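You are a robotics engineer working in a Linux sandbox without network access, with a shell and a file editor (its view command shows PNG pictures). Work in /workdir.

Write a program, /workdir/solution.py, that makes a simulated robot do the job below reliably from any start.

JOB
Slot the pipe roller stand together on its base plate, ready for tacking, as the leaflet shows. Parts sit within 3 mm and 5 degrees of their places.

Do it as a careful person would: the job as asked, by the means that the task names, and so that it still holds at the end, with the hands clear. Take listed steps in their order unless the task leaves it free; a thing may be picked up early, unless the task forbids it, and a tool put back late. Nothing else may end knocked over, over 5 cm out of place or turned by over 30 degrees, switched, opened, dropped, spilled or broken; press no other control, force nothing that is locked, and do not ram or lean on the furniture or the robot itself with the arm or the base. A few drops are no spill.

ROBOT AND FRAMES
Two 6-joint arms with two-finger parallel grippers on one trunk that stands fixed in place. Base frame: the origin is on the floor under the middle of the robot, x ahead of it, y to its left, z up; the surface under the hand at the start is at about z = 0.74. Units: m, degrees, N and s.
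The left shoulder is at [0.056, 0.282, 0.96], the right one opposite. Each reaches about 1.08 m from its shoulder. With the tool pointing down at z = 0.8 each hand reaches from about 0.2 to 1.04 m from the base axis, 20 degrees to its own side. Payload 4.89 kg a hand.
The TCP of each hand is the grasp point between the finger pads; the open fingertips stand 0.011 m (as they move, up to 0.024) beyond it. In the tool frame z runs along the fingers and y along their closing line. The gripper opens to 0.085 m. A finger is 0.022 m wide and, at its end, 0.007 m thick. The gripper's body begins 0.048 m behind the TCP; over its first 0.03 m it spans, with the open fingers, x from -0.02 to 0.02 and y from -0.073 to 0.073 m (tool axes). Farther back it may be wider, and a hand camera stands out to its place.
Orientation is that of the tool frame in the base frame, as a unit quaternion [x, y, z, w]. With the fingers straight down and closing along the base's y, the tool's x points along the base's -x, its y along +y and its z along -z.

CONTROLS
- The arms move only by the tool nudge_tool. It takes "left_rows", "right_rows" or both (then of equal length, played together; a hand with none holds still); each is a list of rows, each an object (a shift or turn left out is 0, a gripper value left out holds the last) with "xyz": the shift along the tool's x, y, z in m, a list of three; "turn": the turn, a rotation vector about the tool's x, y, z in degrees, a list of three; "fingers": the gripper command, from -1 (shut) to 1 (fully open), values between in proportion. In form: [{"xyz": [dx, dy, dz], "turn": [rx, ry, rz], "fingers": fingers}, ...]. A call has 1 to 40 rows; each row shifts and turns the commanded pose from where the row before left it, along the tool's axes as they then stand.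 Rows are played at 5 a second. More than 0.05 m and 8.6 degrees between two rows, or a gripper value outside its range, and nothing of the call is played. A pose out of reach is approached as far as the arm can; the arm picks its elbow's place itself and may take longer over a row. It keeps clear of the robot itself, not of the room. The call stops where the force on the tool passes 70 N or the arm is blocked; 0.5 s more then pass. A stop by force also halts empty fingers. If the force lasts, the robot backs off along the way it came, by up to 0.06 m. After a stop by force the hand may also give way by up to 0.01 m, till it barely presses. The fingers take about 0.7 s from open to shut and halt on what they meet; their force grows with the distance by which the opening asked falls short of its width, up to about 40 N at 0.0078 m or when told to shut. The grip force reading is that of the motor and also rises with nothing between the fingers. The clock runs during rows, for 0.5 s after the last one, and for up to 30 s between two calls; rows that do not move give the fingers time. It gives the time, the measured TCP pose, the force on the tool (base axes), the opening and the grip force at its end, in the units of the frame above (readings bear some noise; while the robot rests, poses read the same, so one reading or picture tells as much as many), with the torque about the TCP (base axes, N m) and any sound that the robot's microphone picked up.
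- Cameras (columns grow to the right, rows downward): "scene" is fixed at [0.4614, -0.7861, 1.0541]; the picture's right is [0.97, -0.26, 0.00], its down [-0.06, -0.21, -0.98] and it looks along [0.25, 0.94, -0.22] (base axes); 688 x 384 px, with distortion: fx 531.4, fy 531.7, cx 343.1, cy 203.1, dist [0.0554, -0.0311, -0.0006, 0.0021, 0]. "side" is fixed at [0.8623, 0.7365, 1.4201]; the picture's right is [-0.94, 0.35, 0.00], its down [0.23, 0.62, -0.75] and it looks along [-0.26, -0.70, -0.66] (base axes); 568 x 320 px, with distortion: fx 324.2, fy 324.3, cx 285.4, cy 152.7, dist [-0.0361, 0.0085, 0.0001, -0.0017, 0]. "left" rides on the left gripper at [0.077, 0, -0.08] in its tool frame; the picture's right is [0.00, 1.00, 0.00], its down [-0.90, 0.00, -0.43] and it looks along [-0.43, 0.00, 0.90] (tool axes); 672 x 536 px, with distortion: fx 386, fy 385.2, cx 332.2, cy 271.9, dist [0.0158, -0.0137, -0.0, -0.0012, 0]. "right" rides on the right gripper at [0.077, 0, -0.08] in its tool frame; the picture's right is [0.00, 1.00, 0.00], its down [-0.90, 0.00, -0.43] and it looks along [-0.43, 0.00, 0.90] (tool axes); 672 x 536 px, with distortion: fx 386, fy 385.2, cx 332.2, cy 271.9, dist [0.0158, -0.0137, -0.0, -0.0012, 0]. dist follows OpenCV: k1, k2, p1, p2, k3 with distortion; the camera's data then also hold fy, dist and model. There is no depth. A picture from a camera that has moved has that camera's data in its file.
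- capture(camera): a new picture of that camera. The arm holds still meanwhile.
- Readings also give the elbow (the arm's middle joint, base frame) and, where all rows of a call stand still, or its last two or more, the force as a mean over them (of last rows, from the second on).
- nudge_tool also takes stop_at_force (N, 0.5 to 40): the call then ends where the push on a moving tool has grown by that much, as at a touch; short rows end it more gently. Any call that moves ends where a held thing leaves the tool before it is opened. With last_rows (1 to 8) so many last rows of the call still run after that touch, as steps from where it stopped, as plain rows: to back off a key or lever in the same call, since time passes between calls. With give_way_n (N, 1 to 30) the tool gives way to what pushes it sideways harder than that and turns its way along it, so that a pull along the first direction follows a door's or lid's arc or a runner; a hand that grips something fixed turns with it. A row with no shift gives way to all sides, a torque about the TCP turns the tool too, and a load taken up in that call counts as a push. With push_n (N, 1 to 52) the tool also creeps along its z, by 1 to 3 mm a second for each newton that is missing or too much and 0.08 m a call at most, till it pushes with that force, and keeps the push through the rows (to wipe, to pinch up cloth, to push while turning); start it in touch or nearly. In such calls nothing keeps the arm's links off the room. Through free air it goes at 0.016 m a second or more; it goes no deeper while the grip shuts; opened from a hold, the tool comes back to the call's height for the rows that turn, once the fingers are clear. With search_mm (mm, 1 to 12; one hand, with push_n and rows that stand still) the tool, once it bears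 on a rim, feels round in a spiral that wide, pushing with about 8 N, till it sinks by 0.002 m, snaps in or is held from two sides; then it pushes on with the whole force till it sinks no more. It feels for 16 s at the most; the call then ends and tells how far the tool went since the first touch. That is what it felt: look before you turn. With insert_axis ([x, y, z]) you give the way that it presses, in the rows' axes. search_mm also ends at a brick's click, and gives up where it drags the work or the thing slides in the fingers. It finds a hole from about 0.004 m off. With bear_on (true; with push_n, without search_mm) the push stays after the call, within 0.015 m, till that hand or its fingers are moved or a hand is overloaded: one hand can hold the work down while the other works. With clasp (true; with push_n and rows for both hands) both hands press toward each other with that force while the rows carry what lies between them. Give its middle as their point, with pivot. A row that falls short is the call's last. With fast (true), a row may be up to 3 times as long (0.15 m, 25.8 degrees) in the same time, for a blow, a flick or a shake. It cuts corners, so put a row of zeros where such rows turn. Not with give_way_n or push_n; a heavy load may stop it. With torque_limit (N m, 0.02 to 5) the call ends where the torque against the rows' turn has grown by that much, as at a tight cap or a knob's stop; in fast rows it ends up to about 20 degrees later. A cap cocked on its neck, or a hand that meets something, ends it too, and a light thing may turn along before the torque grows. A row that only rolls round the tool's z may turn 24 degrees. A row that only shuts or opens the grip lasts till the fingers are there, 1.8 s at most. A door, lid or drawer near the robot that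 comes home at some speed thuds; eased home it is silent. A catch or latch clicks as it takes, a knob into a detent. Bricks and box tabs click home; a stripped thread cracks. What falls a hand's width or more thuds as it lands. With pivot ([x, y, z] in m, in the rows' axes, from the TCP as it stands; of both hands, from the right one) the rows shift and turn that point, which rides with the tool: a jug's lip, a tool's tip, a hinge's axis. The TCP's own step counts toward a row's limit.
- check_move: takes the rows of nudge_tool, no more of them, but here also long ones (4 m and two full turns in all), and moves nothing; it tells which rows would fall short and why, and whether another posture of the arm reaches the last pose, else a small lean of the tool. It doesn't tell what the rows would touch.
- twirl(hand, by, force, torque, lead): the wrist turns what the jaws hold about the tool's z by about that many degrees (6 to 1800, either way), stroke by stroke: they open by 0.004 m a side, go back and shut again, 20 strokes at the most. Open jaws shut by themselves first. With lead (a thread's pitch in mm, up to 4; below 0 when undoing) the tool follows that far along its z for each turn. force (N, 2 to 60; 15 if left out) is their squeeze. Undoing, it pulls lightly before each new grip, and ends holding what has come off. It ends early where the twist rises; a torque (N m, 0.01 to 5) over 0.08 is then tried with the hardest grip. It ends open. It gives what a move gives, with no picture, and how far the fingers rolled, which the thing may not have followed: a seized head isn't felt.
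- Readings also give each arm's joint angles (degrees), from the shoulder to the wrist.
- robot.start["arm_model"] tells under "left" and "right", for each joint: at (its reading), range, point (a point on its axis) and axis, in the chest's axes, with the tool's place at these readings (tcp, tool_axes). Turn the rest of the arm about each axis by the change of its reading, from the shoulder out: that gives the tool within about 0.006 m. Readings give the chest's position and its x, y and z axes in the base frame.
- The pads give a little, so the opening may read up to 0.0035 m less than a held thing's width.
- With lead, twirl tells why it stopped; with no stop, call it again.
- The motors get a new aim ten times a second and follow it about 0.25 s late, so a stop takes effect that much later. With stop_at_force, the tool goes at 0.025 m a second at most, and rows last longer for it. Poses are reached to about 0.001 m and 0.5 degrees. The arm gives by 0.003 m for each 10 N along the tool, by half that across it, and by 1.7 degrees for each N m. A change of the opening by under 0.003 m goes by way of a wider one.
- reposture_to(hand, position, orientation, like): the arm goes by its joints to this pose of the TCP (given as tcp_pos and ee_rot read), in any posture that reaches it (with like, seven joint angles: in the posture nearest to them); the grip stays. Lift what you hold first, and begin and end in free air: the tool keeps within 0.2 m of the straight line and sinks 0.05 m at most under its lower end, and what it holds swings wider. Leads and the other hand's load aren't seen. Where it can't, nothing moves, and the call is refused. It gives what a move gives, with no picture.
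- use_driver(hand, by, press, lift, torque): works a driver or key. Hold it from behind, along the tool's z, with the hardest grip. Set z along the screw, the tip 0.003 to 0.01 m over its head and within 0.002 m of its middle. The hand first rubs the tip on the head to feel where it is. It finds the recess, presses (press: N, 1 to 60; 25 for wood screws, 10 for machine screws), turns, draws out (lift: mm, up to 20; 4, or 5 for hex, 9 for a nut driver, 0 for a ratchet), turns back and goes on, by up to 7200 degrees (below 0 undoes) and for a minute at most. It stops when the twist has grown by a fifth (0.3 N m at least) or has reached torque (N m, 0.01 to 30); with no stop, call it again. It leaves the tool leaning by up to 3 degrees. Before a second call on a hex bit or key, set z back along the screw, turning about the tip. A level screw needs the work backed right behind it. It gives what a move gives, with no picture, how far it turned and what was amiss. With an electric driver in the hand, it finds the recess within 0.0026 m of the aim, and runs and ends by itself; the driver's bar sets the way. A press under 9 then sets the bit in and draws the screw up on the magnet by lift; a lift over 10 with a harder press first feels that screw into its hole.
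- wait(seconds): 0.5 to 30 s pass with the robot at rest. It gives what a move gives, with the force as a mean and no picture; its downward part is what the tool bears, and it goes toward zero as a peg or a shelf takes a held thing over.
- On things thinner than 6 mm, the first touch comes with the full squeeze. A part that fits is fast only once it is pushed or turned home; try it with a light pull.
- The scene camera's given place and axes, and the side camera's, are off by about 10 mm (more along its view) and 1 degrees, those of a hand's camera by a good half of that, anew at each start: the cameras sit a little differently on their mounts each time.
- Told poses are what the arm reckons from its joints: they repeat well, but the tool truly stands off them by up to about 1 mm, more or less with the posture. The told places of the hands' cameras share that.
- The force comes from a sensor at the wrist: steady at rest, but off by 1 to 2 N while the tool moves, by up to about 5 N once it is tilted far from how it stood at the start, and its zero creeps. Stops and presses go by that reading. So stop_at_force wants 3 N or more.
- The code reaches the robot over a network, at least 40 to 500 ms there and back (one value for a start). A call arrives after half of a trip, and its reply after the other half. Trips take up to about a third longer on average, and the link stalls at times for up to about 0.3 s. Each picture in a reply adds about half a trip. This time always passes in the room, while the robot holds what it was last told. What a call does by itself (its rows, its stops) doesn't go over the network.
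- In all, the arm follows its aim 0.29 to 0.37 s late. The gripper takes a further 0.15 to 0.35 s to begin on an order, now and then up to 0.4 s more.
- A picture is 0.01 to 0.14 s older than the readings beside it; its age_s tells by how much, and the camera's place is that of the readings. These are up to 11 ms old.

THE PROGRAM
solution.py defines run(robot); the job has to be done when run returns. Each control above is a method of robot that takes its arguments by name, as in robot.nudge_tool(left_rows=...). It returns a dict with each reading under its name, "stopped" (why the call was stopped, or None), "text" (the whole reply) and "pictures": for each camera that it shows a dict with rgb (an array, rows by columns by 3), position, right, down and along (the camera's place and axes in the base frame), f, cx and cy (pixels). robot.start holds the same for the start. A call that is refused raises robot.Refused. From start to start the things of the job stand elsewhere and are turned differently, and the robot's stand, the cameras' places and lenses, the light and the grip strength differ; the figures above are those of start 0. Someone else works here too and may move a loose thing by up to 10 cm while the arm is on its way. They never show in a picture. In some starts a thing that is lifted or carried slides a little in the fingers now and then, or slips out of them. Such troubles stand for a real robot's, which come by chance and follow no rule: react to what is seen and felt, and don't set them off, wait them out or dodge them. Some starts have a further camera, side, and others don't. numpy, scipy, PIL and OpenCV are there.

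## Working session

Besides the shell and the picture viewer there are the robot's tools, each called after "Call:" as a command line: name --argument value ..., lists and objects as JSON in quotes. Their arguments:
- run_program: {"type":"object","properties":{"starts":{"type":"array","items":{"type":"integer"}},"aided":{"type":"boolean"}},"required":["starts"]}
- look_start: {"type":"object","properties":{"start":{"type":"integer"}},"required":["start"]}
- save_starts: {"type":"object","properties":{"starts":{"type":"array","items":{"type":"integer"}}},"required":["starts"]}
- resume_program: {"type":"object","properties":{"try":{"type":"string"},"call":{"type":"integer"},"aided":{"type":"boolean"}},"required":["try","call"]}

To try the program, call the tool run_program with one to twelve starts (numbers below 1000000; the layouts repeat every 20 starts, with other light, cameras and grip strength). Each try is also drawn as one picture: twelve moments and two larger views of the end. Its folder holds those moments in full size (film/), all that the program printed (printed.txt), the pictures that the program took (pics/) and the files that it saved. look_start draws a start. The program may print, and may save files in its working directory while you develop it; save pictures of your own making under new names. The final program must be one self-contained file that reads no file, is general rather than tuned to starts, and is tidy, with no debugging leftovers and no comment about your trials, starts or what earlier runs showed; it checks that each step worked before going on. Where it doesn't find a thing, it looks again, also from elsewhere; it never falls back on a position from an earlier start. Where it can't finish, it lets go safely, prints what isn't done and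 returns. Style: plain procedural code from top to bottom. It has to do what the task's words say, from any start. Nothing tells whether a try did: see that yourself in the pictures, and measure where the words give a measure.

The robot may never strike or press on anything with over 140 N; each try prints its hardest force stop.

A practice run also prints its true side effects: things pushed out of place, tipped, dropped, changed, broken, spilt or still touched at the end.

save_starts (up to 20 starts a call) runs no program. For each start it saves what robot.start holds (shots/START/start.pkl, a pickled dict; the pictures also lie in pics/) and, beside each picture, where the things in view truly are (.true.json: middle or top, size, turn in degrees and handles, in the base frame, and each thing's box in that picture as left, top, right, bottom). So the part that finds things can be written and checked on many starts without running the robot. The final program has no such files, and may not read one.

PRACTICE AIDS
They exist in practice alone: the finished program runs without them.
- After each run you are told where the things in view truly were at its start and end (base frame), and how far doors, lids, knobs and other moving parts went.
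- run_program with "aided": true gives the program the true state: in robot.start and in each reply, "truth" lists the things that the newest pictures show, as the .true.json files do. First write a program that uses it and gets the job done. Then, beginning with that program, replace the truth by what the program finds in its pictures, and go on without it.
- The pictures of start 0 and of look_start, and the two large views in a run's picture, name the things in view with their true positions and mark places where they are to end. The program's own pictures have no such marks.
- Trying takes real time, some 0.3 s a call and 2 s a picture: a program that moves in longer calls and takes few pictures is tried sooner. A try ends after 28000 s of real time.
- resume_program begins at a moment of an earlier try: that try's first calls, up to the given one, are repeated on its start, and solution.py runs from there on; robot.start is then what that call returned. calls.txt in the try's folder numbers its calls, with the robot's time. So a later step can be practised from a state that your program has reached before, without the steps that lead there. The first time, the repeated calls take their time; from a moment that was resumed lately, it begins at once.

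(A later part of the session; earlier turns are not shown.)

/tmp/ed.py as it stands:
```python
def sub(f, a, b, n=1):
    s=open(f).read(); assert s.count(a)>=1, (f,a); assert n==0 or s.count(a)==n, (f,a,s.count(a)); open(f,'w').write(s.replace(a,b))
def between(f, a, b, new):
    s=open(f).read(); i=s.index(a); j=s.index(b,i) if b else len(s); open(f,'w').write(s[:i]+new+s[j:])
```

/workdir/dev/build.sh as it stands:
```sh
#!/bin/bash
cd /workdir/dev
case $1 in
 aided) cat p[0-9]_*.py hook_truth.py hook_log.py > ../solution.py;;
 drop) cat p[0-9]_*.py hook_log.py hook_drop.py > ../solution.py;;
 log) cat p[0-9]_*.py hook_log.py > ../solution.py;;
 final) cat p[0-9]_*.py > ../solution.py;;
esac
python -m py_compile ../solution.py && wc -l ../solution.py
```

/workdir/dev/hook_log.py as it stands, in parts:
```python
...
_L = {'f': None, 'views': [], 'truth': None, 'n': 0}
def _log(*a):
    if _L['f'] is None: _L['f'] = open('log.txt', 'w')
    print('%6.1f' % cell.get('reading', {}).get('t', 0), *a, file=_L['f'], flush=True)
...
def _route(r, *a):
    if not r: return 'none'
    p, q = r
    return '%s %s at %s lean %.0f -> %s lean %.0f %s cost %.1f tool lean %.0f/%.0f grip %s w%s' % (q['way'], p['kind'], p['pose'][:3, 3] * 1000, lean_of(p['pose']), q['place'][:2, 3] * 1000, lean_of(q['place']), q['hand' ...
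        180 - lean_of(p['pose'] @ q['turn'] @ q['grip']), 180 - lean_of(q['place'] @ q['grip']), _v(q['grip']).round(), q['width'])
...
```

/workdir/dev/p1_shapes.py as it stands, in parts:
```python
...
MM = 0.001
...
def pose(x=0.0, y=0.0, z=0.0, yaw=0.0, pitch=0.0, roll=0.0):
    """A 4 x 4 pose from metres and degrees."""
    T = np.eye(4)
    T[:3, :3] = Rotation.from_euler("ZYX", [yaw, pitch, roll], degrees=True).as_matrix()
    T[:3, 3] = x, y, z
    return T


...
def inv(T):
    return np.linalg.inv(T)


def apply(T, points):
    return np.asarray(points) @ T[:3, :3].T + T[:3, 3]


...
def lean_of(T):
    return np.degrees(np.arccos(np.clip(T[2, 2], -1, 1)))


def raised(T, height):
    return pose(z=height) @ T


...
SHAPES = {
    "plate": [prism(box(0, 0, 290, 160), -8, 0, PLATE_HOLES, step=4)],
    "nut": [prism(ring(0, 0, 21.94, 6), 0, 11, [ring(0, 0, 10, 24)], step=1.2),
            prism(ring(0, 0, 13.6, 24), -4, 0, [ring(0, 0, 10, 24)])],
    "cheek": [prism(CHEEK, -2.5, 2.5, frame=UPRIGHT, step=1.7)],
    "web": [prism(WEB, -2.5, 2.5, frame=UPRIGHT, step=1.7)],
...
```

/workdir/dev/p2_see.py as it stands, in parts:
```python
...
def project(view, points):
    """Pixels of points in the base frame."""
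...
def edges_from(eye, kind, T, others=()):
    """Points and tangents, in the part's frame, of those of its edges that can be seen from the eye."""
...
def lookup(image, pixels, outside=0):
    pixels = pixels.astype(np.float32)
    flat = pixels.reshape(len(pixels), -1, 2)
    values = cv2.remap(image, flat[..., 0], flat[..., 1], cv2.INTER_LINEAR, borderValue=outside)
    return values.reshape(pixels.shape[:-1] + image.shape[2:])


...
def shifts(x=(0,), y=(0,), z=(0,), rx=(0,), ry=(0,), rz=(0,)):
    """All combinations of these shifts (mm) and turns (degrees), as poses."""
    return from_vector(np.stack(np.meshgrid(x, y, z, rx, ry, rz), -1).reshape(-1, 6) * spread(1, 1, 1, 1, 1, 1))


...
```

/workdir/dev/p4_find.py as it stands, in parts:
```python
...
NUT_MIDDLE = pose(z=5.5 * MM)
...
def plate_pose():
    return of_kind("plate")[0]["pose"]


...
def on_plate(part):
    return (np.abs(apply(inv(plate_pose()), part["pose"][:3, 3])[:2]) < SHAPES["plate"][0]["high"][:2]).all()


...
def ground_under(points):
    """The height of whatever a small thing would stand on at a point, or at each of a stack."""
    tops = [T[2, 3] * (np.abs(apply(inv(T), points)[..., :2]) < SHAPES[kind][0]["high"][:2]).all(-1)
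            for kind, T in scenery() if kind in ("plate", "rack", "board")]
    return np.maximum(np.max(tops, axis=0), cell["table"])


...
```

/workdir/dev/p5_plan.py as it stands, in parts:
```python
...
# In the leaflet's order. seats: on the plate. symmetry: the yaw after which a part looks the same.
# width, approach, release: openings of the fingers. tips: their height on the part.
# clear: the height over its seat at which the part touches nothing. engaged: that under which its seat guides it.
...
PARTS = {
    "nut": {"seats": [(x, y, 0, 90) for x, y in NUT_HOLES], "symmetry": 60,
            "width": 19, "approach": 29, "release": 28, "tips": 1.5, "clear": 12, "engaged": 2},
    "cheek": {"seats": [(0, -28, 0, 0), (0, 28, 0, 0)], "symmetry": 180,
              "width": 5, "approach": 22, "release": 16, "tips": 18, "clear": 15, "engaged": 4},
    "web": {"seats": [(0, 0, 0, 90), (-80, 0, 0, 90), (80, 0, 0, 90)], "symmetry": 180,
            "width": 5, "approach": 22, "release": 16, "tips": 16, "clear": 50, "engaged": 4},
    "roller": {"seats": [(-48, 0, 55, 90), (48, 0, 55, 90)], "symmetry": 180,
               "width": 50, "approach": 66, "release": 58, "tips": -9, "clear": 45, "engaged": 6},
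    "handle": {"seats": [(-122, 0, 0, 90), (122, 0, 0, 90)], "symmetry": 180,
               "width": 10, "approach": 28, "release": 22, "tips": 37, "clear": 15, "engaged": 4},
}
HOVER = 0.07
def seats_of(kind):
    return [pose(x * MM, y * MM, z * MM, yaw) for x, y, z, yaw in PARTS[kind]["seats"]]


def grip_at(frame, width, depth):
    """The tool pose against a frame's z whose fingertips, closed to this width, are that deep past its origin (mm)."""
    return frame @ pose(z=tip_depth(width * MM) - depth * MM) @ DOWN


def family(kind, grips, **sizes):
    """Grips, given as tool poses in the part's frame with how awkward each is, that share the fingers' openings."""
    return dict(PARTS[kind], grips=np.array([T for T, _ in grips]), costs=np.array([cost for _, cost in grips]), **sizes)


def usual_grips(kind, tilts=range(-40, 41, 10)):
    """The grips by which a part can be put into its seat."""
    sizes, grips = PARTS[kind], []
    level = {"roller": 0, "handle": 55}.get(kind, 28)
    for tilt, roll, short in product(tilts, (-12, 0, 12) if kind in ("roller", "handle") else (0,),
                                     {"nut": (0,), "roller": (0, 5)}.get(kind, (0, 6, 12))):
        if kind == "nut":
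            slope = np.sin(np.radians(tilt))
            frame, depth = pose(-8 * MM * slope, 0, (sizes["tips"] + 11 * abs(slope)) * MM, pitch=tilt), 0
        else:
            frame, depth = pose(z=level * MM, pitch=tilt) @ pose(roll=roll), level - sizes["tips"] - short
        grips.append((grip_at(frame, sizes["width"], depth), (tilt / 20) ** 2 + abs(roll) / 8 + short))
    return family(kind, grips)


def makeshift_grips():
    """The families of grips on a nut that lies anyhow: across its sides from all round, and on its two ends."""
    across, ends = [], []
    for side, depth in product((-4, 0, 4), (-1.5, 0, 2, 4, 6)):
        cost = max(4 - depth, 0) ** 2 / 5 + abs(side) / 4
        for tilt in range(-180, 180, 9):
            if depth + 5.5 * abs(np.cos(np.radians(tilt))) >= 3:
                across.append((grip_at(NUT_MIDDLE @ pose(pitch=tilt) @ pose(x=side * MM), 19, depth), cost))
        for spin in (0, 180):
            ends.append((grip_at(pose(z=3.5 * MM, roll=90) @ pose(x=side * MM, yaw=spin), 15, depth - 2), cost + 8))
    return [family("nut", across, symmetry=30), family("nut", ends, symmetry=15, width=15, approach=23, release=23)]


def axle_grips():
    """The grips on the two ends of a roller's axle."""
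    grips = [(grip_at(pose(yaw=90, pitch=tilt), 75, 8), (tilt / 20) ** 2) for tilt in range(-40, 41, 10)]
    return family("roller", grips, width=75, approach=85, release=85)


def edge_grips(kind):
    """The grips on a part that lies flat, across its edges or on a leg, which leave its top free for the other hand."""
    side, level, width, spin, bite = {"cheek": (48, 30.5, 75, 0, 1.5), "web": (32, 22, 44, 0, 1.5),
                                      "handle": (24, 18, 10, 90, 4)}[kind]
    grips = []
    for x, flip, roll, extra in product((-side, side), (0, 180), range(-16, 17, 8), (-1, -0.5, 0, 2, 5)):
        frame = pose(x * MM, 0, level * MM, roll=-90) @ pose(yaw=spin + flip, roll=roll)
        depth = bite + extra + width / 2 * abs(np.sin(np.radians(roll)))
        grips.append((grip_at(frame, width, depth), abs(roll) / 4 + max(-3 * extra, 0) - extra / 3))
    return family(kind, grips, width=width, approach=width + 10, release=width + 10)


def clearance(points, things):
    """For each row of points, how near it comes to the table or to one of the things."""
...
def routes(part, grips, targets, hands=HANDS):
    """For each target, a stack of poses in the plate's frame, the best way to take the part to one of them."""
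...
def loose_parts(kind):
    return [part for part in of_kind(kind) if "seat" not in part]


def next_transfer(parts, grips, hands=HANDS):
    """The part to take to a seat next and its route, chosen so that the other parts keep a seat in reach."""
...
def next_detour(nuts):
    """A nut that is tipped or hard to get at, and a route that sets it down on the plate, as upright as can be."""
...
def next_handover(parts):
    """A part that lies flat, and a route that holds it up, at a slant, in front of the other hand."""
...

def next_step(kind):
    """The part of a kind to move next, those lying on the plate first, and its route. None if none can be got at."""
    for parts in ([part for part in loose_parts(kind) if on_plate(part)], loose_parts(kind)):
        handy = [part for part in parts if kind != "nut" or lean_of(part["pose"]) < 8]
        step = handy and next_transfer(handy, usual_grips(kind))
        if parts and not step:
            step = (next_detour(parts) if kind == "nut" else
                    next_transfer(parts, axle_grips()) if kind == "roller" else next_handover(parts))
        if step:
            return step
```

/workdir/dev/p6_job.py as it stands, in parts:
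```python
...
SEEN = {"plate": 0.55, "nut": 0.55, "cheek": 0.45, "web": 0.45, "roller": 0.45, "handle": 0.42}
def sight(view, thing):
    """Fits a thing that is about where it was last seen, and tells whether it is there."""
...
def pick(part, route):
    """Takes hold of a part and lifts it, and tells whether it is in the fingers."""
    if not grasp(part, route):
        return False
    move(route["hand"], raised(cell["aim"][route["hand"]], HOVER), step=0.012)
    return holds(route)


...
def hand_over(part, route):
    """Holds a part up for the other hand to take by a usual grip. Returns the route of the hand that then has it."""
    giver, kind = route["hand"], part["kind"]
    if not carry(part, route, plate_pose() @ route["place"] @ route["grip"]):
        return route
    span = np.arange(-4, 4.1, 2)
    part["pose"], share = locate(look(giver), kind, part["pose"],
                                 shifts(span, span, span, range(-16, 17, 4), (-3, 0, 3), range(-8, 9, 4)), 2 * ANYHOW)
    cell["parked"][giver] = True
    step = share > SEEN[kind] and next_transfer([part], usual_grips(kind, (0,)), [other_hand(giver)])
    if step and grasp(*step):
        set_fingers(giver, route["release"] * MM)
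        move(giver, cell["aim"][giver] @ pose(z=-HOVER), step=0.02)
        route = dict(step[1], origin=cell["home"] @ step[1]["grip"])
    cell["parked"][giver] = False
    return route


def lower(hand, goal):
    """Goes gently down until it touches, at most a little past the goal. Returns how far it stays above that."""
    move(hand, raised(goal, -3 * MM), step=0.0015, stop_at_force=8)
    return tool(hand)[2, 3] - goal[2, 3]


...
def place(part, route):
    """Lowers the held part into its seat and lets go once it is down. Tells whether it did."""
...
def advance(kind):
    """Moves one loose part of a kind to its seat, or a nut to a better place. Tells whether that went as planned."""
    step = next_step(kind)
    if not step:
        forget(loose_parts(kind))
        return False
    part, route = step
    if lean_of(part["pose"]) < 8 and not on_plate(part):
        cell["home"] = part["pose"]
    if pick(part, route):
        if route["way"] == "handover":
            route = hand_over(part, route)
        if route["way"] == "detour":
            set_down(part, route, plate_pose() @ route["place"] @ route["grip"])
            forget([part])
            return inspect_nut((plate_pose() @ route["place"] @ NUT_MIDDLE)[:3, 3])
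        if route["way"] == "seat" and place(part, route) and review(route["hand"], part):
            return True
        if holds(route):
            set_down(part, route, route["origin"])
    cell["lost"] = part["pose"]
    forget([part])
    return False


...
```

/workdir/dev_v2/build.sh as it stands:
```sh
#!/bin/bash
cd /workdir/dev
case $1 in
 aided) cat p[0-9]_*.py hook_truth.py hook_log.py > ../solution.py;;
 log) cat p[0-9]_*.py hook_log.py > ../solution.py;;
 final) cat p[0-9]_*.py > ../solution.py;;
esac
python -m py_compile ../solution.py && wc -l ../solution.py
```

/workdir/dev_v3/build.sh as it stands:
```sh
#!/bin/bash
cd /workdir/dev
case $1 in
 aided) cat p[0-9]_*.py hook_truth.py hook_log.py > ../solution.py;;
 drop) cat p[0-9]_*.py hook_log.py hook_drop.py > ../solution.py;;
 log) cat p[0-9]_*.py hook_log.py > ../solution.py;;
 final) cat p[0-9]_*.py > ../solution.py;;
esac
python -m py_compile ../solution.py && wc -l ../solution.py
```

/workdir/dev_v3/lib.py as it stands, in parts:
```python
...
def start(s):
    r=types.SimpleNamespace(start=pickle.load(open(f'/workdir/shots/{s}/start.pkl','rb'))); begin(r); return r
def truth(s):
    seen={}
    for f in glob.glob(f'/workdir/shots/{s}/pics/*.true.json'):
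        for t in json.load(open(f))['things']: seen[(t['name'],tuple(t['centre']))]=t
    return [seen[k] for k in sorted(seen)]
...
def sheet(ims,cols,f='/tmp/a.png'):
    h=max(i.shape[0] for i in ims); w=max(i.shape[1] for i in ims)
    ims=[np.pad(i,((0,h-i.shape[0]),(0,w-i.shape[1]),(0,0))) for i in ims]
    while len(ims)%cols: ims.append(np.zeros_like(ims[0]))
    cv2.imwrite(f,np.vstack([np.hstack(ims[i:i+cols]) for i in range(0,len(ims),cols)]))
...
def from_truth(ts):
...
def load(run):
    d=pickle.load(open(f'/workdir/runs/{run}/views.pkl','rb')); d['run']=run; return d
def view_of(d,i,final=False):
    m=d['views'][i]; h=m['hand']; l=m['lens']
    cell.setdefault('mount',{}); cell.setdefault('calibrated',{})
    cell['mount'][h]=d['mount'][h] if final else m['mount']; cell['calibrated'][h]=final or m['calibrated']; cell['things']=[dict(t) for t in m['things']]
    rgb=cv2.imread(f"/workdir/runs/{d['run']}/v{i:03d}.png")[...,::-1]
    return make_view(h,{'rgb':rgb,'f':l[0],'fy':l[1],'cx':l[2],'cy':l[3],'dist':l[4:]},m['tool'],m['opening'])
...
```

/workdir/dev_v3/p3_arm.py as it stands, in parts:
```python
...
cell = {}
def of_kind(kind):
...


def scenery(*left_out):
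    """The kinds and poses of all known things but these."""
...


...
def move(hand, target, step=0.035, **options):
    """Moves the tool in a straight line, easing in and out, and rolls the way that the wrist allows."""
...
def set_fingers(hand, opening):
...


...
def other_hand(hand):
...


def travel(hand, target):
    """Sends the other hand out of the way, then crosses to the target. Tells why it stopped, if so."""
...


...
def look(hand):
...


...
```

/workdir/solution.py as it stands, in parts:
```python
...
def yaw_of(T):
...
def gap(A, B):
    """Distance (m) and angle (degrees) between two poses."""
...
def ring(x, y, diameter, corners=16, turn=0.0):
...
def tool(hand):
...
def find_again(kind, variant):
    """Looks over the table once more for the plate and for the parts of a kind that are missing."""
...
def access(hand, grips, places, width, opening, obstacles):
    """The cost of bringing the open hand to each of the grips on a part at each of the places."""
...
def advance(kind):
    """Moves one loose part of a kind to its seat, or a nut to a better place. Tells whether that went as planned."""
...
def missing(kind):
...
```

```bash
cd /workdir; cat dev/lib.py dev/t_nut.py /tmp/ed.py /tmp/ev.sh /tmp/ev2.sh; ls runs | tail -40; cat layouts.txt | head -30
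```

```text
import glob,pickle,json,time,types,os
for _f in sorted(glob.glob(os.path.dirname(os.path.abspath(__file__))+'/p[0-9]_*.py')): exec(compile(open(_f).read(),_f,'exec'))
np.set_printoptions(precision=2, suppress=True, linewidth=200)
def start(s):
    r=types.SimpleNamespace(start=pickle.load(open(f'/workdir/shots/{s}/start.pkl','rb'))); begin(r); return r
def truth(s):
    seen={}
    for f in glob.glob(f'/workdir/shots/{s}/pics/*.true.json'):
        for t in json.load(open(f))['things']: seen[(t['name'],tuple(t['centre']))]=t
    return [seen[k] for k in sorted(seen)]
def draw(v,things,others=(),sc=1,im=None,gain=1):
    if im is None: im=cv2.resize(np.clip(v['image'][...,::-1]*gain,0,255).astype(np.uint8),None,fx=sc,fy=sc,interpolation=cv2.INTER_CUBIC)
    for i,(kind,T) in enumerate(things):
        P,_=visible_edges(v,kind,T,list(others)+things[:i]+things[i+1:])
        for u in (project(v,apply(T,P))+.5)*sc-.5: cv2.circle(im,tuple(np.round(u*16).astype(int)),6,(0,255,0),-1,cv2.LINE_AA,4)
    for c in cv2.findContours(cv2.resize(v['free'],None,fx=sc,fy=sc).round().astype(np.uint8),cv2.RETR_LIST,1)[0]: cv2.polylines(im,[c],True,(255,0,255),1)
    return im
def sheet(ims,cols,f='/tmp/a.png'):
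    h=max(i.shape[0] for i in ims); w=max(i.shape[1] for i in ims)
    ims=[np.pad(i,((0,h-i.shape[0]),(0,w-i.shape[1]),(0,0))) for i in ims]
    while len(ims)%cols: ims.append(np.zeros_like(ims[0]))
    cv2.imwrite(f,np.vstack([np.hstack(ims[i:i+cols]) for i in range(0,len(ims),cols)]))
CAL0={'left':[3.85,1.82,-3.54,0.15,-0.5,-0.54],'right':[0.69,2.31,5.27,0.79,-0.22,-0.03]}
def old(f,h):
    a=np.radians(25.5); M=np.eye(4); M[:3,:3]=np.array([[0,1,0],[-np.cos(a),0,-np.sin(a)],[-np.sin(a),0,np.cos(a)]]).T; M[:3,3]=0.077,0,-0.08
    d=pickle.load(open('/workdir/runs/'+f+'.pkl','rb')); cell['reading']=d['r']
    cell['mount'][h]=M@from_vector(np.array(CAL0[h])*spread(1,1,1,1,1,1)); cell['calibrated'][h]=True
    return make_view(h,d['pic'],tool(h),opening_of(h))
KIND={'coppered weld nut':'nut','cross web':'web','loop handle':'handle','notched side cheek':'cheek','orange roller':'roller','slotted base plate':'plate'}
def from_truth(ts):
    out=[]
    for t in ts:
        x,y,z=t['centre']; k=KIND.get(t['name'])
        if k=='plate': T=pose(x,y,z+.004,t['yaw'])
        elif k=='nut': T=pose(x,y,z-.0035,t['yaw']+90)
        elif k=='web': T=pose(x,y,z-.0185,t['yaw'])
        elif k=='cheek': T=pose(x,y,z-.0305,t['yaw'])
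        elif k=='handle': T=pose(x,y,z-.0265,t['yaw']+90)
        elif k=='roller': T=pose(x,y,z,t['yaw']+90)
        elif 'leaflet' in t['name']: k='leaflet'; T=pose(x,y,.74,t['yaw'])@pose(y=-.0965)
        else: continue
        out.append({'kind':k,'pose':T})
    w=[t['pose'][:3,3] for t in out if t['kind'] in('web','cheek')]
    if len(w)==5: out.append({'kind':'rack','pose':pose(*np.mean(w,0)[:2],.75,90)})
    w=[t['pose'][:3,3] for t in out if t['kind']=='roller']
    if len(w)==2: out.append({'kind':'board','pose':pose(*(np.mean(w,0)[:2]-[.06,0]),.752)})
    return out
def load(run):
    d=pickle.load(open(f'/workdir/runs/{run}/views.pkl','rb')); d['run']=run; return d
def view_of(d,i,final=False):
    m=d['views'][i]; h=m['hand']; l=m['lens']
    cell.setdefault('mount',{}); cell.setdefault('calibrated',{})
    cell['mount'][h]=d['mount'][h] if final else m['mount']; cell['calibrated'][h]=final or m['calibrated']; cell['things']=[dict(t) for t in m['things']]
    rgb=cv2.imread(f"/workdir/runs/{d['run']}/v{i:03d}.png")[...,::-1]
    return make_view(h,{'rgb':rgb,'f':l[0],'fy':l[1],'cx':l[2],'cy':l[3],'dist':l[4:]},m['tool'],m['opening'])
V=lambda T:to_vector(T)/spread(1,1,1,1,1,1)
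from lib import *
import sys
rng=np.random.default_rng(int(sys.argv[1])); res={}
def sample(s):
    base=from_truth(truth(s)); cell['things']=[dict(t) for t in base]
    nuts=of_kind('nut'); k=rng.integers(4)
    for p,seat in zip(nuts[1:],[q for j,q in enumerate(seats_of('nut')) if j!=k]): p['seat']=seat; p['pose']=plate_pose()@seat
    part=nuts[0]; lean,h=[(0,9.5),(46,10.6),(90,9.5),(90,9.5),(180,5.5)][rng.integers(5)]
    what=['plate','board','rack','leaflet','nut','roller','handle'][rng.choice(7,p=[.3,.25,.15,.1,.1,.05,.05])]
    other=[t for t in of_kind(what) if t is not part][-1]
    a=rng.uniform(0,2*np.pi); ground={'nut':.748,'roller':.752,'handle':.752}.get(what,.74); c=other['pose'][:2,3]
    if what=='leaflet': c=apply(other['pose'],[rng.uniform(-.2,.2),0,0])[:2]; a=np.pi
    R=pose(z=ground+h*MM,yaw=rng.uniform(0,360),roll=lean)@inv(NUT_MIDDLE); P=apply(R,np.vstack([x['points'] for x in SHAPES['nut']])); P=P[P[:,2]>ground+.001]
    rs=np.arange(.25,0,-.001); d=np.c_[c[0]+rs*np.cos(a),c[1]+rs*np.sin(a),0*rs]
    cl=clearance(P[None]+d[:,None],[(other['kind'],other['pose'])]); i=np.argmax(cl<.0003)-1
    part['pose']=pose(*d[i])@R
    if clearance(apply(pose(*d[i]),P)[None],scenery(part))[0]<.0001 or ground_under(part['pose'][:3,3])<ground-.001 or i<0: return None
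    return part,what,lean
if __name__=='__main__':
  t0=time.time()
  while time.time()-t0<float(sys.argv[2]):
    s=int(rng.integers(20)); start(s); q=sample(s)
    if not q: continue
    part,what,lean=q; step=next_step('nut')
    print(what,lean,'NONE' if not step else '%s %.0f'%(step[1]['way'],step[1]['cost']),flush=True)
def sub(f, a, b, n=1):
    s=open(f).read(); assert s.count(a)>=1, (f,a); assert n==0 or s.count(a)==n, (f,a,s.count(a)); open(f,'w').write(s.replace(a,b))
def between(f, a, b, new):
    s=open(f).read(); i=s.index(a); j=s.index(b,i) if b else len(s); open(f,'w').write(s[:i]+new+s[j:])
#!/bin/bash
grep -E "HARNESS|FIT_ALL|next_step|inspect_fallen|hand_over|review|left the tool|Traceback|grasp ==> False|place ==> False|refused|70 N" /workdir/runs/$1/log.txt | sed -E 's/ +/ /g; s/np.float64//g; s/array//g; s/truth.*//; s/ \[[0-9.]+s\]//; s/\.[0-9]+([], ])/\1/g; s/ grip \[.*//; s/(review ==> \w+ (NOT )?\w+ \w+).*/\1/; s/next_step //; s/inspect_fallen/insp/; s/-> \[[^]]*\] lean [0-9]+ //' | cut -c1-${2:-130} | uniq -f1
#!/bin/bash
grep -E "next_step|inspect_fallen|inspect_nut|fit_nut|hand_over|review|left the tool|Traceback|grasp ==> False|place ==> False|pick ==> False|refused|70 N|set_down" /workdir/runs/$1/log.txt | sed -E 's/ +/ /g; s/np.float64//g; s/array//g; s/ \[[0-9.]+s\]//; s/ grip \[.*\] w/ w/; s/next_step //; s/inspect_fallen/insp/' | cut -c1-${2:-170}
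010_start110
010_start111
010_start112
010_start114
010_start115
010_start116
010_start117
011_start105
011_start106
011_start107
011_start108
011_start114
011_start121
011_start123
011_start125
011_start130
011_start134
011_start137
011_start139
012_start0
013_start200
013_start201
013_start202
013_start203
013_start204
013_start205
013_start206
013_start207
014_start108
014_start114
014_start139
014_start300
014_start302
014_start303
014_start304
014_start309
014_start313
014_start316
014_start318
014_start319
--- 0 ['scene', 'right', 'left', 'side'] [0.5594, 0.2719, 0.9947] [0.5243, -0.1979, 1.0615] [-0.0, -0.0001, 0.9601] [1.0, 0.0, 0.0] [0.0, 1.0, 0.0, 0.0]
   coppered weld nut [0.551, -0.16, 0.747] [0.019, 0.022, 0.015] -69.0 0 [0.74, 0.755] 
   coppered weld nut [0.584, -0.056, 0.747] [0.019, 0.022, 0.015] 146.0 0 [0.74, 0.755] 
   coppered weld nut [0.674, -0.023, 0.747] [0.019, 0.022, 0.015] -108.0 0 [0.74, 0.755] 
   coppered weld nut [0.757, -0.073, 0.747] [0.019, 0.022, 0.015] -86.0 0 [0.74, 0.755] 
   cross web [0.626, 0.35, 0.775] [0.136, 0.005, 0.051] -90.0 0 [0.75, 0.801] 
   cross web [0.668, 0.35, 0.775] [0.136, 0.005, 0.051] -90.0 0 [0.75, 0.801] 
   cross web [0.71, 0.35, 0.775] [0.136, 0.005, 0.051] -90.0 0 [0.75, 0.801] 
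   loop handle [0.655, -0.23, 0.779] [0.015, 0.063, 0.069] -90.0 0 [0.745, 0.814] 
   loop handle [0.655, -0.175, 0.779] [0.015, 0.063, 0.069] -90.0 0 [0.745, 0.814] 
   notched side cheek [0.752, 0.35, 0.787] [0.19, 0.005, 0.075] -90.0 0 [0.75, 0.825] 
   notched side cheek [0.794, 0.35, 0.787] [0.19, 0.005, 0.075] -90.0 0 [0.75, 0.825] 
   orange roller [0.77, -0.309, 0.777] [0.05, 0.05, 0.076] -90.0 90 [0.751, 0.803] 
   orange roller [0.77, -0.199, 0.777] [0.05, 0.05, 0.076] -90.0 90 [0.751, 0.803] 
   slotted base plate [0.669, 0.126, 0.744] [0.29, 0.16, 0.008] 17.0 0 [0.74, 0.748] 
--- 1 ['scene', 'right', 'left', 'side'] [0.589, 0.2583, 1.0675] [0.5822, -0.2394, 1.0828] [-0.0001, -0.0001, 0.9602] [1.0, 0.0, 0.0] [0.001, 1.0, 0.001, -0.001]
   coppered weld nut [0.653, -0.373, 0.747] [0.019, 0.022, 0.015] -37.0 0 [0.74, 0.755] 
   coppered weld nut [0.825, -0.449, 0.747] [0.019, 0.022, 0.015] 171.0 0 [0.74, 0.755] 
   coppered weld nut [0.911, -0.378, 0.747] [0.019, 0.022, 0.015] -150.0 0 [0.74, 0.755] 
   coppered weld nut [0.932, -0.091, 0.747] [0.019, 0.022, 0.015] -68.0 0 [0.74, 0.755] 
   cross web [0.726, 0.35, 0.775] [0.136, 0.005, 0.051] -90.0 0 [0.75, 0.801] 
   cross web [0.768, 0.35, 0.775] [0.136, 0.005, 0.051] -90.0 0 [0.75, 0.801] 
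   cross web [0.81, 0.35, 0.775] [0.136, 0.005, 0.051] -90.0 0 [0.75, 0.801] 
   loop handle [0.755, -0.23, 0.779] [0.015, 0.063, 0.069] -90.0 0 [0.745, 0.814] 
   loop handle [0.755, -0.175, 0.779] [0.015, 0.063, 0.069] -90.0 0 [0.745, 0.814] 
   notched side cheek [0.852, 0.35, 0.787] [0.19, 0.005, 0.075] -90.0 0 [0.75, 0.825] 
   notched side cheek [0.894, 0.35, 0.787] [0.19, 0.005, 0.075] -90.0 0 [0.75, 0.825] 
   orange roller [0.87, -0.309, 0.777] [0.05, 0.05, 0.076] -90.0 90 [0.751, 0.803] 
   orange roller [0.87, -0.199, 0.777] [0.05, 0.05, 0.076] -90.0 90 [0.751, 0.803] 
   slotted base plate [0.804, 0.062, 0.744] [0.29, 0.16, 0.008] 20.0 0 [0.74, 0.748] 
```

View /workdir/start0/pics/000_side.png

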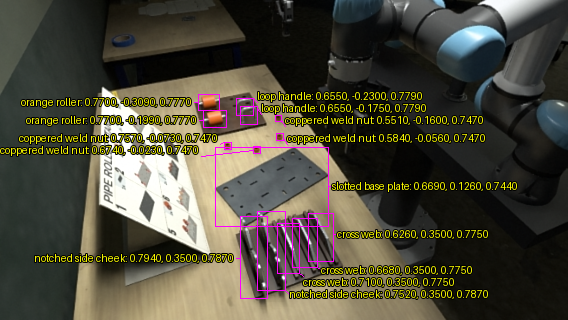

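```bash
cd /workdir/dev; cat > /tmp/te.py <<'E'
import sys; sys.path.insert(0,'/workdir/dev')
from lib import *
ims=[]
for run in ['014_start300','014_start302','014_start309','014_start313','014_start316','014_start319']:
    d=load(run); start(0)
    xs=np.arange(0.2,1.2,.003); ys=np.arange(-.7,.7,.003)
    g=np.stack(np.broadcast_arrays(xs[:,None],ys,.74),-1); tot=0;n=0
    for i in range(6):
        v=view_of(d,i,True); p=project(v,g); w=lookup(v['free'],p)[...,None]; tot=tot+lookup(v['image'],p)*w; n=n+w
    im=np.clip(tot/np.maximum(n,1e-3),0,255).astype(np.uint8)[::-1,::-1,::-1].copy()
    for x in (.3,.4,.5): cv2.line(im,(0,int((1.2-x)/.003)),(30,int((1.2-x)/.003)),(0,255,255),1)
    ims.append(im); print(run,[(t['kind'],t['pose'][:2,3].round(3).tolist()) for t in d['things'] if t['kind'] in('plate','rack','board','leaflet')])
sheet(ims,3)
E
python /tmp/te.py
```

```text
014_start300 [('plate', [0.669, 0.126]), ('leaflet', [0.89, 0.09]), ('board', [0.71, -0.255]), ('rack', [0.711, 0.35])]
014_start302 [('plate', [0.781, 0.101]), ('leaflet', [0.991, 0.037]), ('board', [0.76, -0.205]), ('rack', [0.761, 0.4])]
014_start309 [('plate', [0.704, 0.008]), ('leaflet', [0.931, -0.033]), ('board', [0.711, -0.305]), ('rack', [0.711, 0.301])]
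014_start313 [('plate', [0.747, 0.036]), ('leaflet', [0.941, -0.071]), ('board', [0.76, -0.255]), ('rack', [0.761, 0.349])]
014_start316 [('plate', [0.607, 0.022]), ('leaflet', [0.865, 0.049]), ('board', [0.66, -0.304]), ('rack', [0.661, 0.3])]
014_start319 [('plate', [0.776, 0.18]), ('leaflet', [1.026, 0.073]), ('board', [0.809, -0.255]), ('rack', [0.811, 0.349])]
```

View /tmp/a.png

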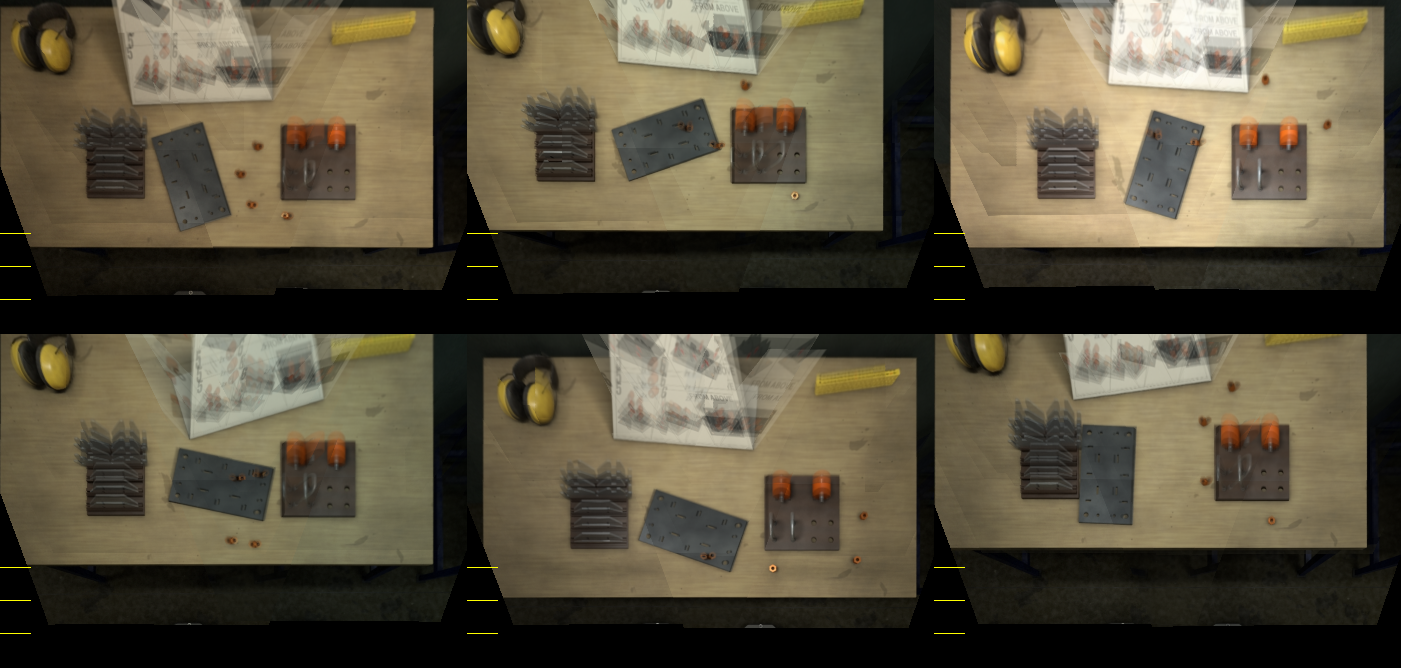

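```bash
cd /workdir; cp -r dev dev_v4; cd dev; cat > /tmp/e1.py <<'E'
import sys; sys.path.insert(0,'/tmp')
from ed import *
f='p5_plan.py'
sub(f,'''# width, approach, release: openings of the fingers. tips: their height on the part.''',
'''# width, approach, release: openings of the fingers. level, tips: the heights of the grip and of the fingertips.''')
sub(f,'"release": 28, "tips": 1.5','"release": 28, "level": 5.5, "tips": 1.5')
sub(f,'"release": 16, "tips": 18','"release": 16, "level": 28, "tips": 18')
sub(f,'"release": 16, "tips": 16','"release": 16, "level": 28, "tips": 16')
sub(f,'"release": 58, "tips": -9','"release": 58, "level": 0, "tips": -9')
sub(f,'"release": 22, "tips": 37','"release": 22, "level": 55, "tips": 37')
between(f,'def usual_grips','def makeshift_grips','''def usual_grips(kind, tilts=range(-40, 41, 10), sides=(0,)):
    """The grips by which a part can be put into its seat."""
    sizes, grips = PARTS[kind], []
    for tilt, side, roll, short in product(tilts, sides, (-12, 0, 12) if kind in ("roller", "handle") else (0,),
                                           {"nut": (0,), "roller": (0, 5)}.get(kind, (0, 6, 12))):
        if kind == "nut":
            slope = np.sin(np.radians(tilt))
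            frame, depth = pose(-8 * MM * slope, 0, (sizes["tips"] + 11 * abs(slope)) * MM, pitch=tilt), 0
        else:
            frame = pose(side * MM, 0, sizes["level"] * MM, pitch=tilt, roll=roll)
            depth = sizes["level"] - sizes["tips"] - short
        grips.append((grip_at(frame, sizes["width"], depth), (tilt / 20) ** 2 + abs(roll) / 8 + short))
    return family(kind, grips)


''')
sub(f,'''    """The grips on a part that lies flat, across its edges or on a leg, which leave its top free for the other hand."""
    side, level, width, spin, bite = {"cheek": (48, 30.5, 75, 0, 1.5),''','''    """The grips on a part that lies flat, across its edges or on a leg, which leave room for the other hand."""
    side, level, width, spin, bite = {"cheek": (0, 24.5, 49, 0, 1.5),''')
sub(f,'''product((-side, side), (0, 180)''','''product({-side, side}, (0, 180)''')
between(f,'def next_step',None,'''def next_drag(parts):
    """A part that lies too close to other things, and a route that drags it into the open under the shut fingertips."""
    span, lengths, headings = np.arange(-280, 281, 2) * MM, np.arange(0, 151, 5), np.arange(0, 360, 10)
    ways = (shifts(rz=headings)[:, None] @ shifts(x=lengths))[..., :3, 3]
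    for part in parts:
        kind, T = part["kind"], part["pose"]
        middle, outline = apply(T, [0, 0, PARTS[kind]["level"] * MM]), apply(T, edges_from([0, 0, -20], kind, T)[0])
        levels = max(outline[:, 2].min(), cell["table"]) + np.array([4, 14]) * MM
        free = clearance(np.stack(np.meshgrid(middle[0] + span, middle[1] + span, levels), -1), scenery(part)) > MM
        room = 2 * cv2.distanceTransform(free.astype(np.uint8), cv2.DIST_L2, 5)
        room = lookup(room, ((outline - middle + ways[:, :, None])[..., :2] - span[0]) / (2 * MM))
        overlap = (room < 0.5).mean(2)
        passable = np.maximum.accumulate(overlap, 1) < overlap[0, 0] + 0.03
        passable &= middle[0] + ways[..., 0] > min(middle[0] - MM, of_kind("board")[0]["pose"][0, 3] - 0.17)
        gain = passable * (np.minimum(room.min(2), 32) - room[0, 0].min() - lengths / 10)
        grips = [(inv(T) @ grip_at(pose(*middle, yaw, tilt), 0, -PARTS[kind]["width"] / 2), tilt / 5)
                 for yaw in range(0, 360, 30) for tilt in (0, 15)]
        for heading in sorted(range(len(ways)), key=lambda k: -gain[k].max()):
            end = inv(plate_pose()) @ pose(*ways[heading, gain[heading].argmax()]) @ T
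            if gain[heading].max() > 3:
                route = routes(part, family(kind, grips, symmetry=360, width=0, approach=0, release=0), [end[None]])[0]
                if np.isfinite(route["cost"]):
                    return part, dict(route, way="drag")


def next_step(kind):
    """The part of a kind to move next, those lying on the plate first, and its route. None if none can be got at."""
    for parts in ([part for part in loose_parts(kind) if on_plate(part)], loose_parts(kind)):
        handy = [part for part in parts if kind != "nut" or lean_of(part["pose"]) < 8]
        step = handy and next_transfer(handy, usual_grips(kind))
        if parts and not step:
            step = (next_detour(parts) if kind == "nut" else
                    next_transfer(parts, axle_grips()) if kind == "roller" else next_handover(parts))
        if step:
            return step
    return next_drag(loose_parts(kind))
''')
f='p6_job.py'
sub(f,'''    step = share > SEEN[kind] and next_transfer([part], usual_grips(kind, (0,)), [other_hand(giver)])
''','''    grips = usual_grips(kind, (0,), (-48, 48) if kind == "cheek" else (0,))
    step = share > SEEN[kind] and next_transfer([part], grips, [other_hand(giver)])
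''')
sub(f,'''def lower(hand, goal):''','''def drag(part, route):
    """Sets the shut fingertips on a part and draws it along to its place."""
    hand, shift = route["hand"], (plate_pose() @ route["place"] - part["pose"])[:2, 3]
    set_fingers(hand, 0)
    if travel(hand, raised(part["pose"] @ route["grip"], HOVER)) or not sight(look(hand), part):
        return
    top = part["pose"] @ route["grip"]
    move(hand, raised(top, 0.02))
    if move(hand, raised(top, -9 * MM), step=0.002, stop_at_force=4):
        move(hand, pose(*shift) @ cell["aim"][hand], step=0.003, push_n=7)
        part["pose"] = pose(*shift) @ part["pose"]
    move(hand, raised(cell["aim"][hand], HOVER), step=0.02)


def lower(hand, goal):''')
sub(f,'''    if pick(part, route):
''','''    if route["way"] == "drag":
        drag(part, route)
    elif pick(part, route):
''')
E
python /tmp/e1.py
python - <<'E'
from scipy.spatial.transform import Rotation as R
import numpy as np
print(np.allclose((R.from_euler('ZYX',[0,20,0],degrees=True)*R.from_euler('ZYX',[0,0,12],degrees=True)).as_matrix(),R.from_euler('ZYX',[0,20,12],degrees=True).as_matrix()))
E
cat > t_nut.py <<'E'
from lib import *
import sys
rng=np.random.default_rng(int(sys.argv[1])); res={}
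def sample(s):
    base=from_truth(truth(s)); cell['things']=[dict(t) for t in base]
    if not all(of_kind(k) for k in ('leaflet','rack','board','plate','nut','roller','handle')): return None
    nuts=of_kind('nut'); k=rng.integers(4)
    for p,seat in zip(nuts[1:],[q for j,q in enumerate(seats_of('nut')) if j!=k]): p['seat']=seat; p['pose']=plate_pose()@seat
    part=nuts[0]; lean,h=[(0,9.5),(46,10.6),(90,9.5),(90,9.5),(180,5.5)][rng.integers(5)]
    what=['plate','board','rack','leaflet','nut','roller','handle'][rng.choice(7,p=[.3,.25,.15,.1,.1,.05,.05])]
    other=[t for t in of_kind(what) if t is not part][-1]
    a=rng.uniform(0,2*np.pi); ground={'nut':.748,'roller':.752,'handle':.752}.get(what,.74); c=other['pose'][:2,3]
    if what=='leaflet': c=apply(other['pose'],[rng.uniform(-.2,.2),0,0])[:2]; a=np.pi
    R=pose(z=ground+h*MM,yaw=rng.uniform(0,360),roll=lean)@inv(NUT_MIDDLE); P=apply(R,np.vstack([x['points'] for x in SHAPES['nut']])); P=P[P[:,2]>ground+.001]
    rs=np.arange(.25,0,-.001); d=np.c_[c[0]+rs*np.cos(a),c[1]+rs*np.sin(a),0*rs]
    cl=clearance(P[None]+d[:,None],[(other['kind'],other['pose'])]); i=np.argmax(cl<.0003)-1
    part['pose']=pose(*d[i])@R
    if clearance(apply(pose(*d[i]),P)[None],scenery(part))[0]<.0001 or ground_under(part['pose'][:3,3])<ground-.001 or i<0: return None
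    return part,what,lean
if __name__=='__main__':
  t0=time.time()
  while time.time()-t0<float(sys.argv[2]):
    s=int(rng.integers(20)); start(s); q=sample(s)
    if not q: continue
    part,what,lean=q; t=time.time(); out=[]
    for _ in range(3):
        step=next_step('nut')
        if not step: out.append('NONE'); break
        r=step[1]; out.append('%s %.0f'%(r['way'],r['cost']))
        if r['way']!='drag': break
        E=plate_pose()@r['place']; out.append(str(((E-part['pose'])[:2,3]*1000).round())); part['pose']=E
    print(s,what,lean,*out,'%.0fs'%(time.time()-t),flush=True)
E
(OMP_NUM_THREADS=1 python t_nut.py 1 300 > /tmp/n1.txt 2>&1 &) ; OMP_NUM_THREADS=1 python t_nut.py 2 300 > /tmp/n2.txt 2>&1; sleep 15; cat /tmp/n1.txt /tmp/n2.txt
```

```text
True
10 plate 180 detour 27 5s
10 leaflet 0 detour 4 6s
6 plate 90 detour 19 3s
10 plate 0 seat 6 0s
10 plate 46 detour 5 5s
7 plate 90 drag 15 [ -0. -95.] detour 6 23s
7 nut 90 detour 20 3s
6 board 90 drag 15 [ -0. -30.] detour 6 14s
10 rack 180 drag 32 [-85. -31.] detour 24 25s
7 nut 90 drag 15 [ 12. -33.] detour 6 30s
6 plate 90 detour 6 7s
6 rack 90 detour 22 1s
6 plate 90 detour 19 3s
7 plate 0 seat 3 0s
7 leaflet 90 drag 18 [-30.   5.] detour 6 14s
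7 nut 90 detour 7 8s
6 leaflet 180 detour 26 4s
7 board 90 detour 10 2s
6 rack 46 detour 6 5s
6 board 180 detour 26 6s
10 plate 90 detour 18 2s
7 nut 46 detour 5 8s
10 board 46 detour 5 3s
7 board 90 detour 7 3s
10 plate 180 detour 24 4s
6 plate 180 detour 24 9s
7 plate 90 drag 15 [-0. 60.] detour 6 18s
7 board 0 seat 6 0s
6 plate 90 drag 15 [35.  0.] detour 6 18s
10 rack 0 seat 5 0s
10 rack 90 drag 21 [ 0. 30.] detour 10 9s
10 leaflet 0 detour 5 5s
10 handle 90 drag 17 [23. 39.] detour 6 16s
6 roller 90 NONE 10s
7 rack 0 seat 5 0s
10 plate 0 seat 4 0s
7 plate 0 seat 4 0s
6 nut 0 seat 2 0s
10 board 90 detour 9 5s
6 board 180 detour 26 6s
10 nut 0 seat 3 0s
10 plate 180 detour 26 5s
6 plate 90 detour 6 2s
6 handle 90 drag 16 [-6. 34.] detour 4 24s
6 plate 180 detour 26 7s
6 board 46 detour 5 5s
7 board 0 detour 4 10s
6 board 180 detour 26 5s
10 rack 90 drag 15 [-30.  17.] detour 6 12s
6 plate 90 drag 15 [35.  0.] detour 6 17s
7 plate 180 detour 26 8s
7 board 46 detour 5 6s
10 plate 180 detour 25 9s
10 handle 180 detour 24 7s
7 board 46 detour 5 4s
6 plate 90 drag 15 [35.  0.] detour 6 20s
7 nut 90 detour 7 10s
7 plate 0 seat 4 0s
10 plate 46 detour 5 7s
10 handle 90 drag 17 [45. 54.] detour 9 16s
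7 plate 90 drag 15 [  -0. -150.] detour 6 22s
10 nut 46 detour 5 3s
7 plate 90 detour 21 3s
10 board 90 drag 15 [30.  0.] detour 6 8s
10 leaflet 180 detour 26 3s
10 nut 0 seat 5 0s
10 board 180 drag 30 [89. 16.] detour 24 24s
6 leaflet 90 drag 15 [-30.   5.] detour 6 10s
6 board 180 detour 26 7s
6 plate 90 drag 15 [35.  0.] detour 6 14s
10 rack 180 detour 26 4s
6 plate 90 drag 15 [-130.    0.] detour 6 19s
6 board 180 detour 25 7s
10 board 180 detour 26 6s
6 leaflet 0 detour 1 13s
6 leaflet 90 drag 15 [-28.  10.] detour 6 12s
6 board 0 seat 6 0s
6 board 90 drag 15 [35. -0.] detour 6 13s
```

```bash
cd /workdir/dev; cat > hook_edge.py <<'E'

# ================= practice harness: lets parts go beside edges, to exercise the recovery
_drops = {'nut': 2, 'cheek': 2}
_pick = pick
def pick(part, route):
    kind, hand = part['kind'], route['hand']
    if not _drops.get(kind) or on_plate(part) or lean_of(part["pose"]) > 8 or _L.get('dropped'): return _pick(part, route)
    rng = _L.setdefault('rng', np.random.default_rng(int(abs(cell['mount']['left'][0, 3]) * 1e9)))
    if not _pick(part, route): return False
    _drops[kind] -= 1; _L['dropped'] = True; _L['force'] = kind == 'nut' or _drops[kind] == 0
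    for _ in range(3000):
        if kind == 'nut':
            T = pose(rng.uniform(.5, .9), rng.uniform(-.4, .4), cell['table'] + .018, rng.uniform(0, 360), 55) @ inv(NUT_MIDDLE)
            c = clearance(np.array([[np.r_[(T @ NUT_MIDDLE)[:2, 3], cell['table'] + .007]]]) + np.c_[ring(0, 0, 2 * .012), np.zeros(16)], scenery(part))[0]
            if not .0005 < c < .004: continue
        else:
            T = pose(rng.uniform(.55, .9), rng.uniform(-.1, .55), cell['table'] + .03, rng.uniform(0, 360), 0, 25)
            if T[0, 3] < of_kind('board')[0]['pose'][0, 3] - .1: continue
            P = apply(pose(*T[:2, 3], cell['table'] + .007, yaw_of(T), 0, 90), SHAPES['cheek'][0]['points'])
            if clearance(P[None], scenery(part))[0] < .001 or clearance(apply(T, SHAPES['cheek'][0]['points'])[None], scenery(part))[0] < .01: continue
        if np.isfinite(access(hand, route['grip'][None], T[None], route['width'], route['release'], scenery(part))[0, 0]) or kind == 'nut' and _ > 1500: break
        if kind == 'nut':
            T = pose(*(T @ NUT_MIDDLE)[:2, 3], cell['table'] + .03, yaw_of(T), 45) @ inv(NUT_MIDDLE)
            if np.isfinite(access(hand, route['grip'][None], T[None], route['width'], route['release'], scenery(part))[0, 0]): break
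    else: return True
    travel(hand, raised(T @ route['grip'], .07)); move(hand, T @ route['grip'], step=.01)
    _log('HARNESS lets go of', kind, 'at', tool(hand)[:3, 3] * 1000)
    set_fingers(hand, (route['width'] + (12 if kind == 'nut' else 40)) * MM); move(hand, raised(cell['aim'][hand], .07)); set_fingers(hand, 0)
    part['pose'] = T; _L['at'] = T
    return False
_next_step = next_step
def next_step(kind):
    near = [p for p in loose_parts(kind) if _L.get('dropped') and gap(p['pose'], _L['at'])[0] < .12]
    if near:
        near = sorted(near, key=lambda p: -lean_of(p['pose']) + 1000 * gap(p['pose'], _L['at'])[0])[:1]
        if _L.pop('force', 0):
            s = next_drag(near); _log('HARNESS forces', _route(s))
            if s: return s
        keep = cell['things']; 
        _lp = loose_parts; globals()['loose_parts'] = lambda k: near
        try: s = _next_step(kind)
        finally: globals()['loose_parts'] = _lp
        if s and s[1]['way'] == 'drag': _L['at'] = plate_pose() @ s[1]['place']
        return s
    return _next_step(kind)
_drag = drag
def drag(part, route):
    a = part['pose']; _drag(part, route); _L['at'] = part['pose']
    look(route['hand']); _log('DRAG', a[:3, 3] * 1000, '->', part['pose'][:3, 3] * 1000, 'truth', [(t['centre'], t['yaw'], t['tilt']) for t in _L['truth'] or [] if part['kind'] in t['name'] and np.linalg.norm(t['centre'][:2] - a[:2, 3]) < .17])
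def fit_all(kind):
    if kind in ('nut', 'cheek'):
        for _ in range(12):
            before = missing(kind)
            if before == (2 if kind == 'nut' else 0): break
            if not advance(kind):
                _L['sb'] = _L.get('sb', 0) + 1
                find_again(kind, _L['sb'])
            if missing(kind) < before: _L['dropped'] = False
        _L['dropped'] = False
        _log('FIT_ALL', kind, 'missing', missing(kind))
    return True
E
sed -i 's/^ drop)/ edge) cat p[0-9]_*.py hook_log.py hook_edge.py > ..\/solution.py;;\n drop)/' build.sh; ./build.sh edge; sed -i 's/HARNESS|FIT_ALL/HARNESS|DRAG|FIT_ALL/' /tmp/ev.sh
```

```text
1650 ../solution.py
```

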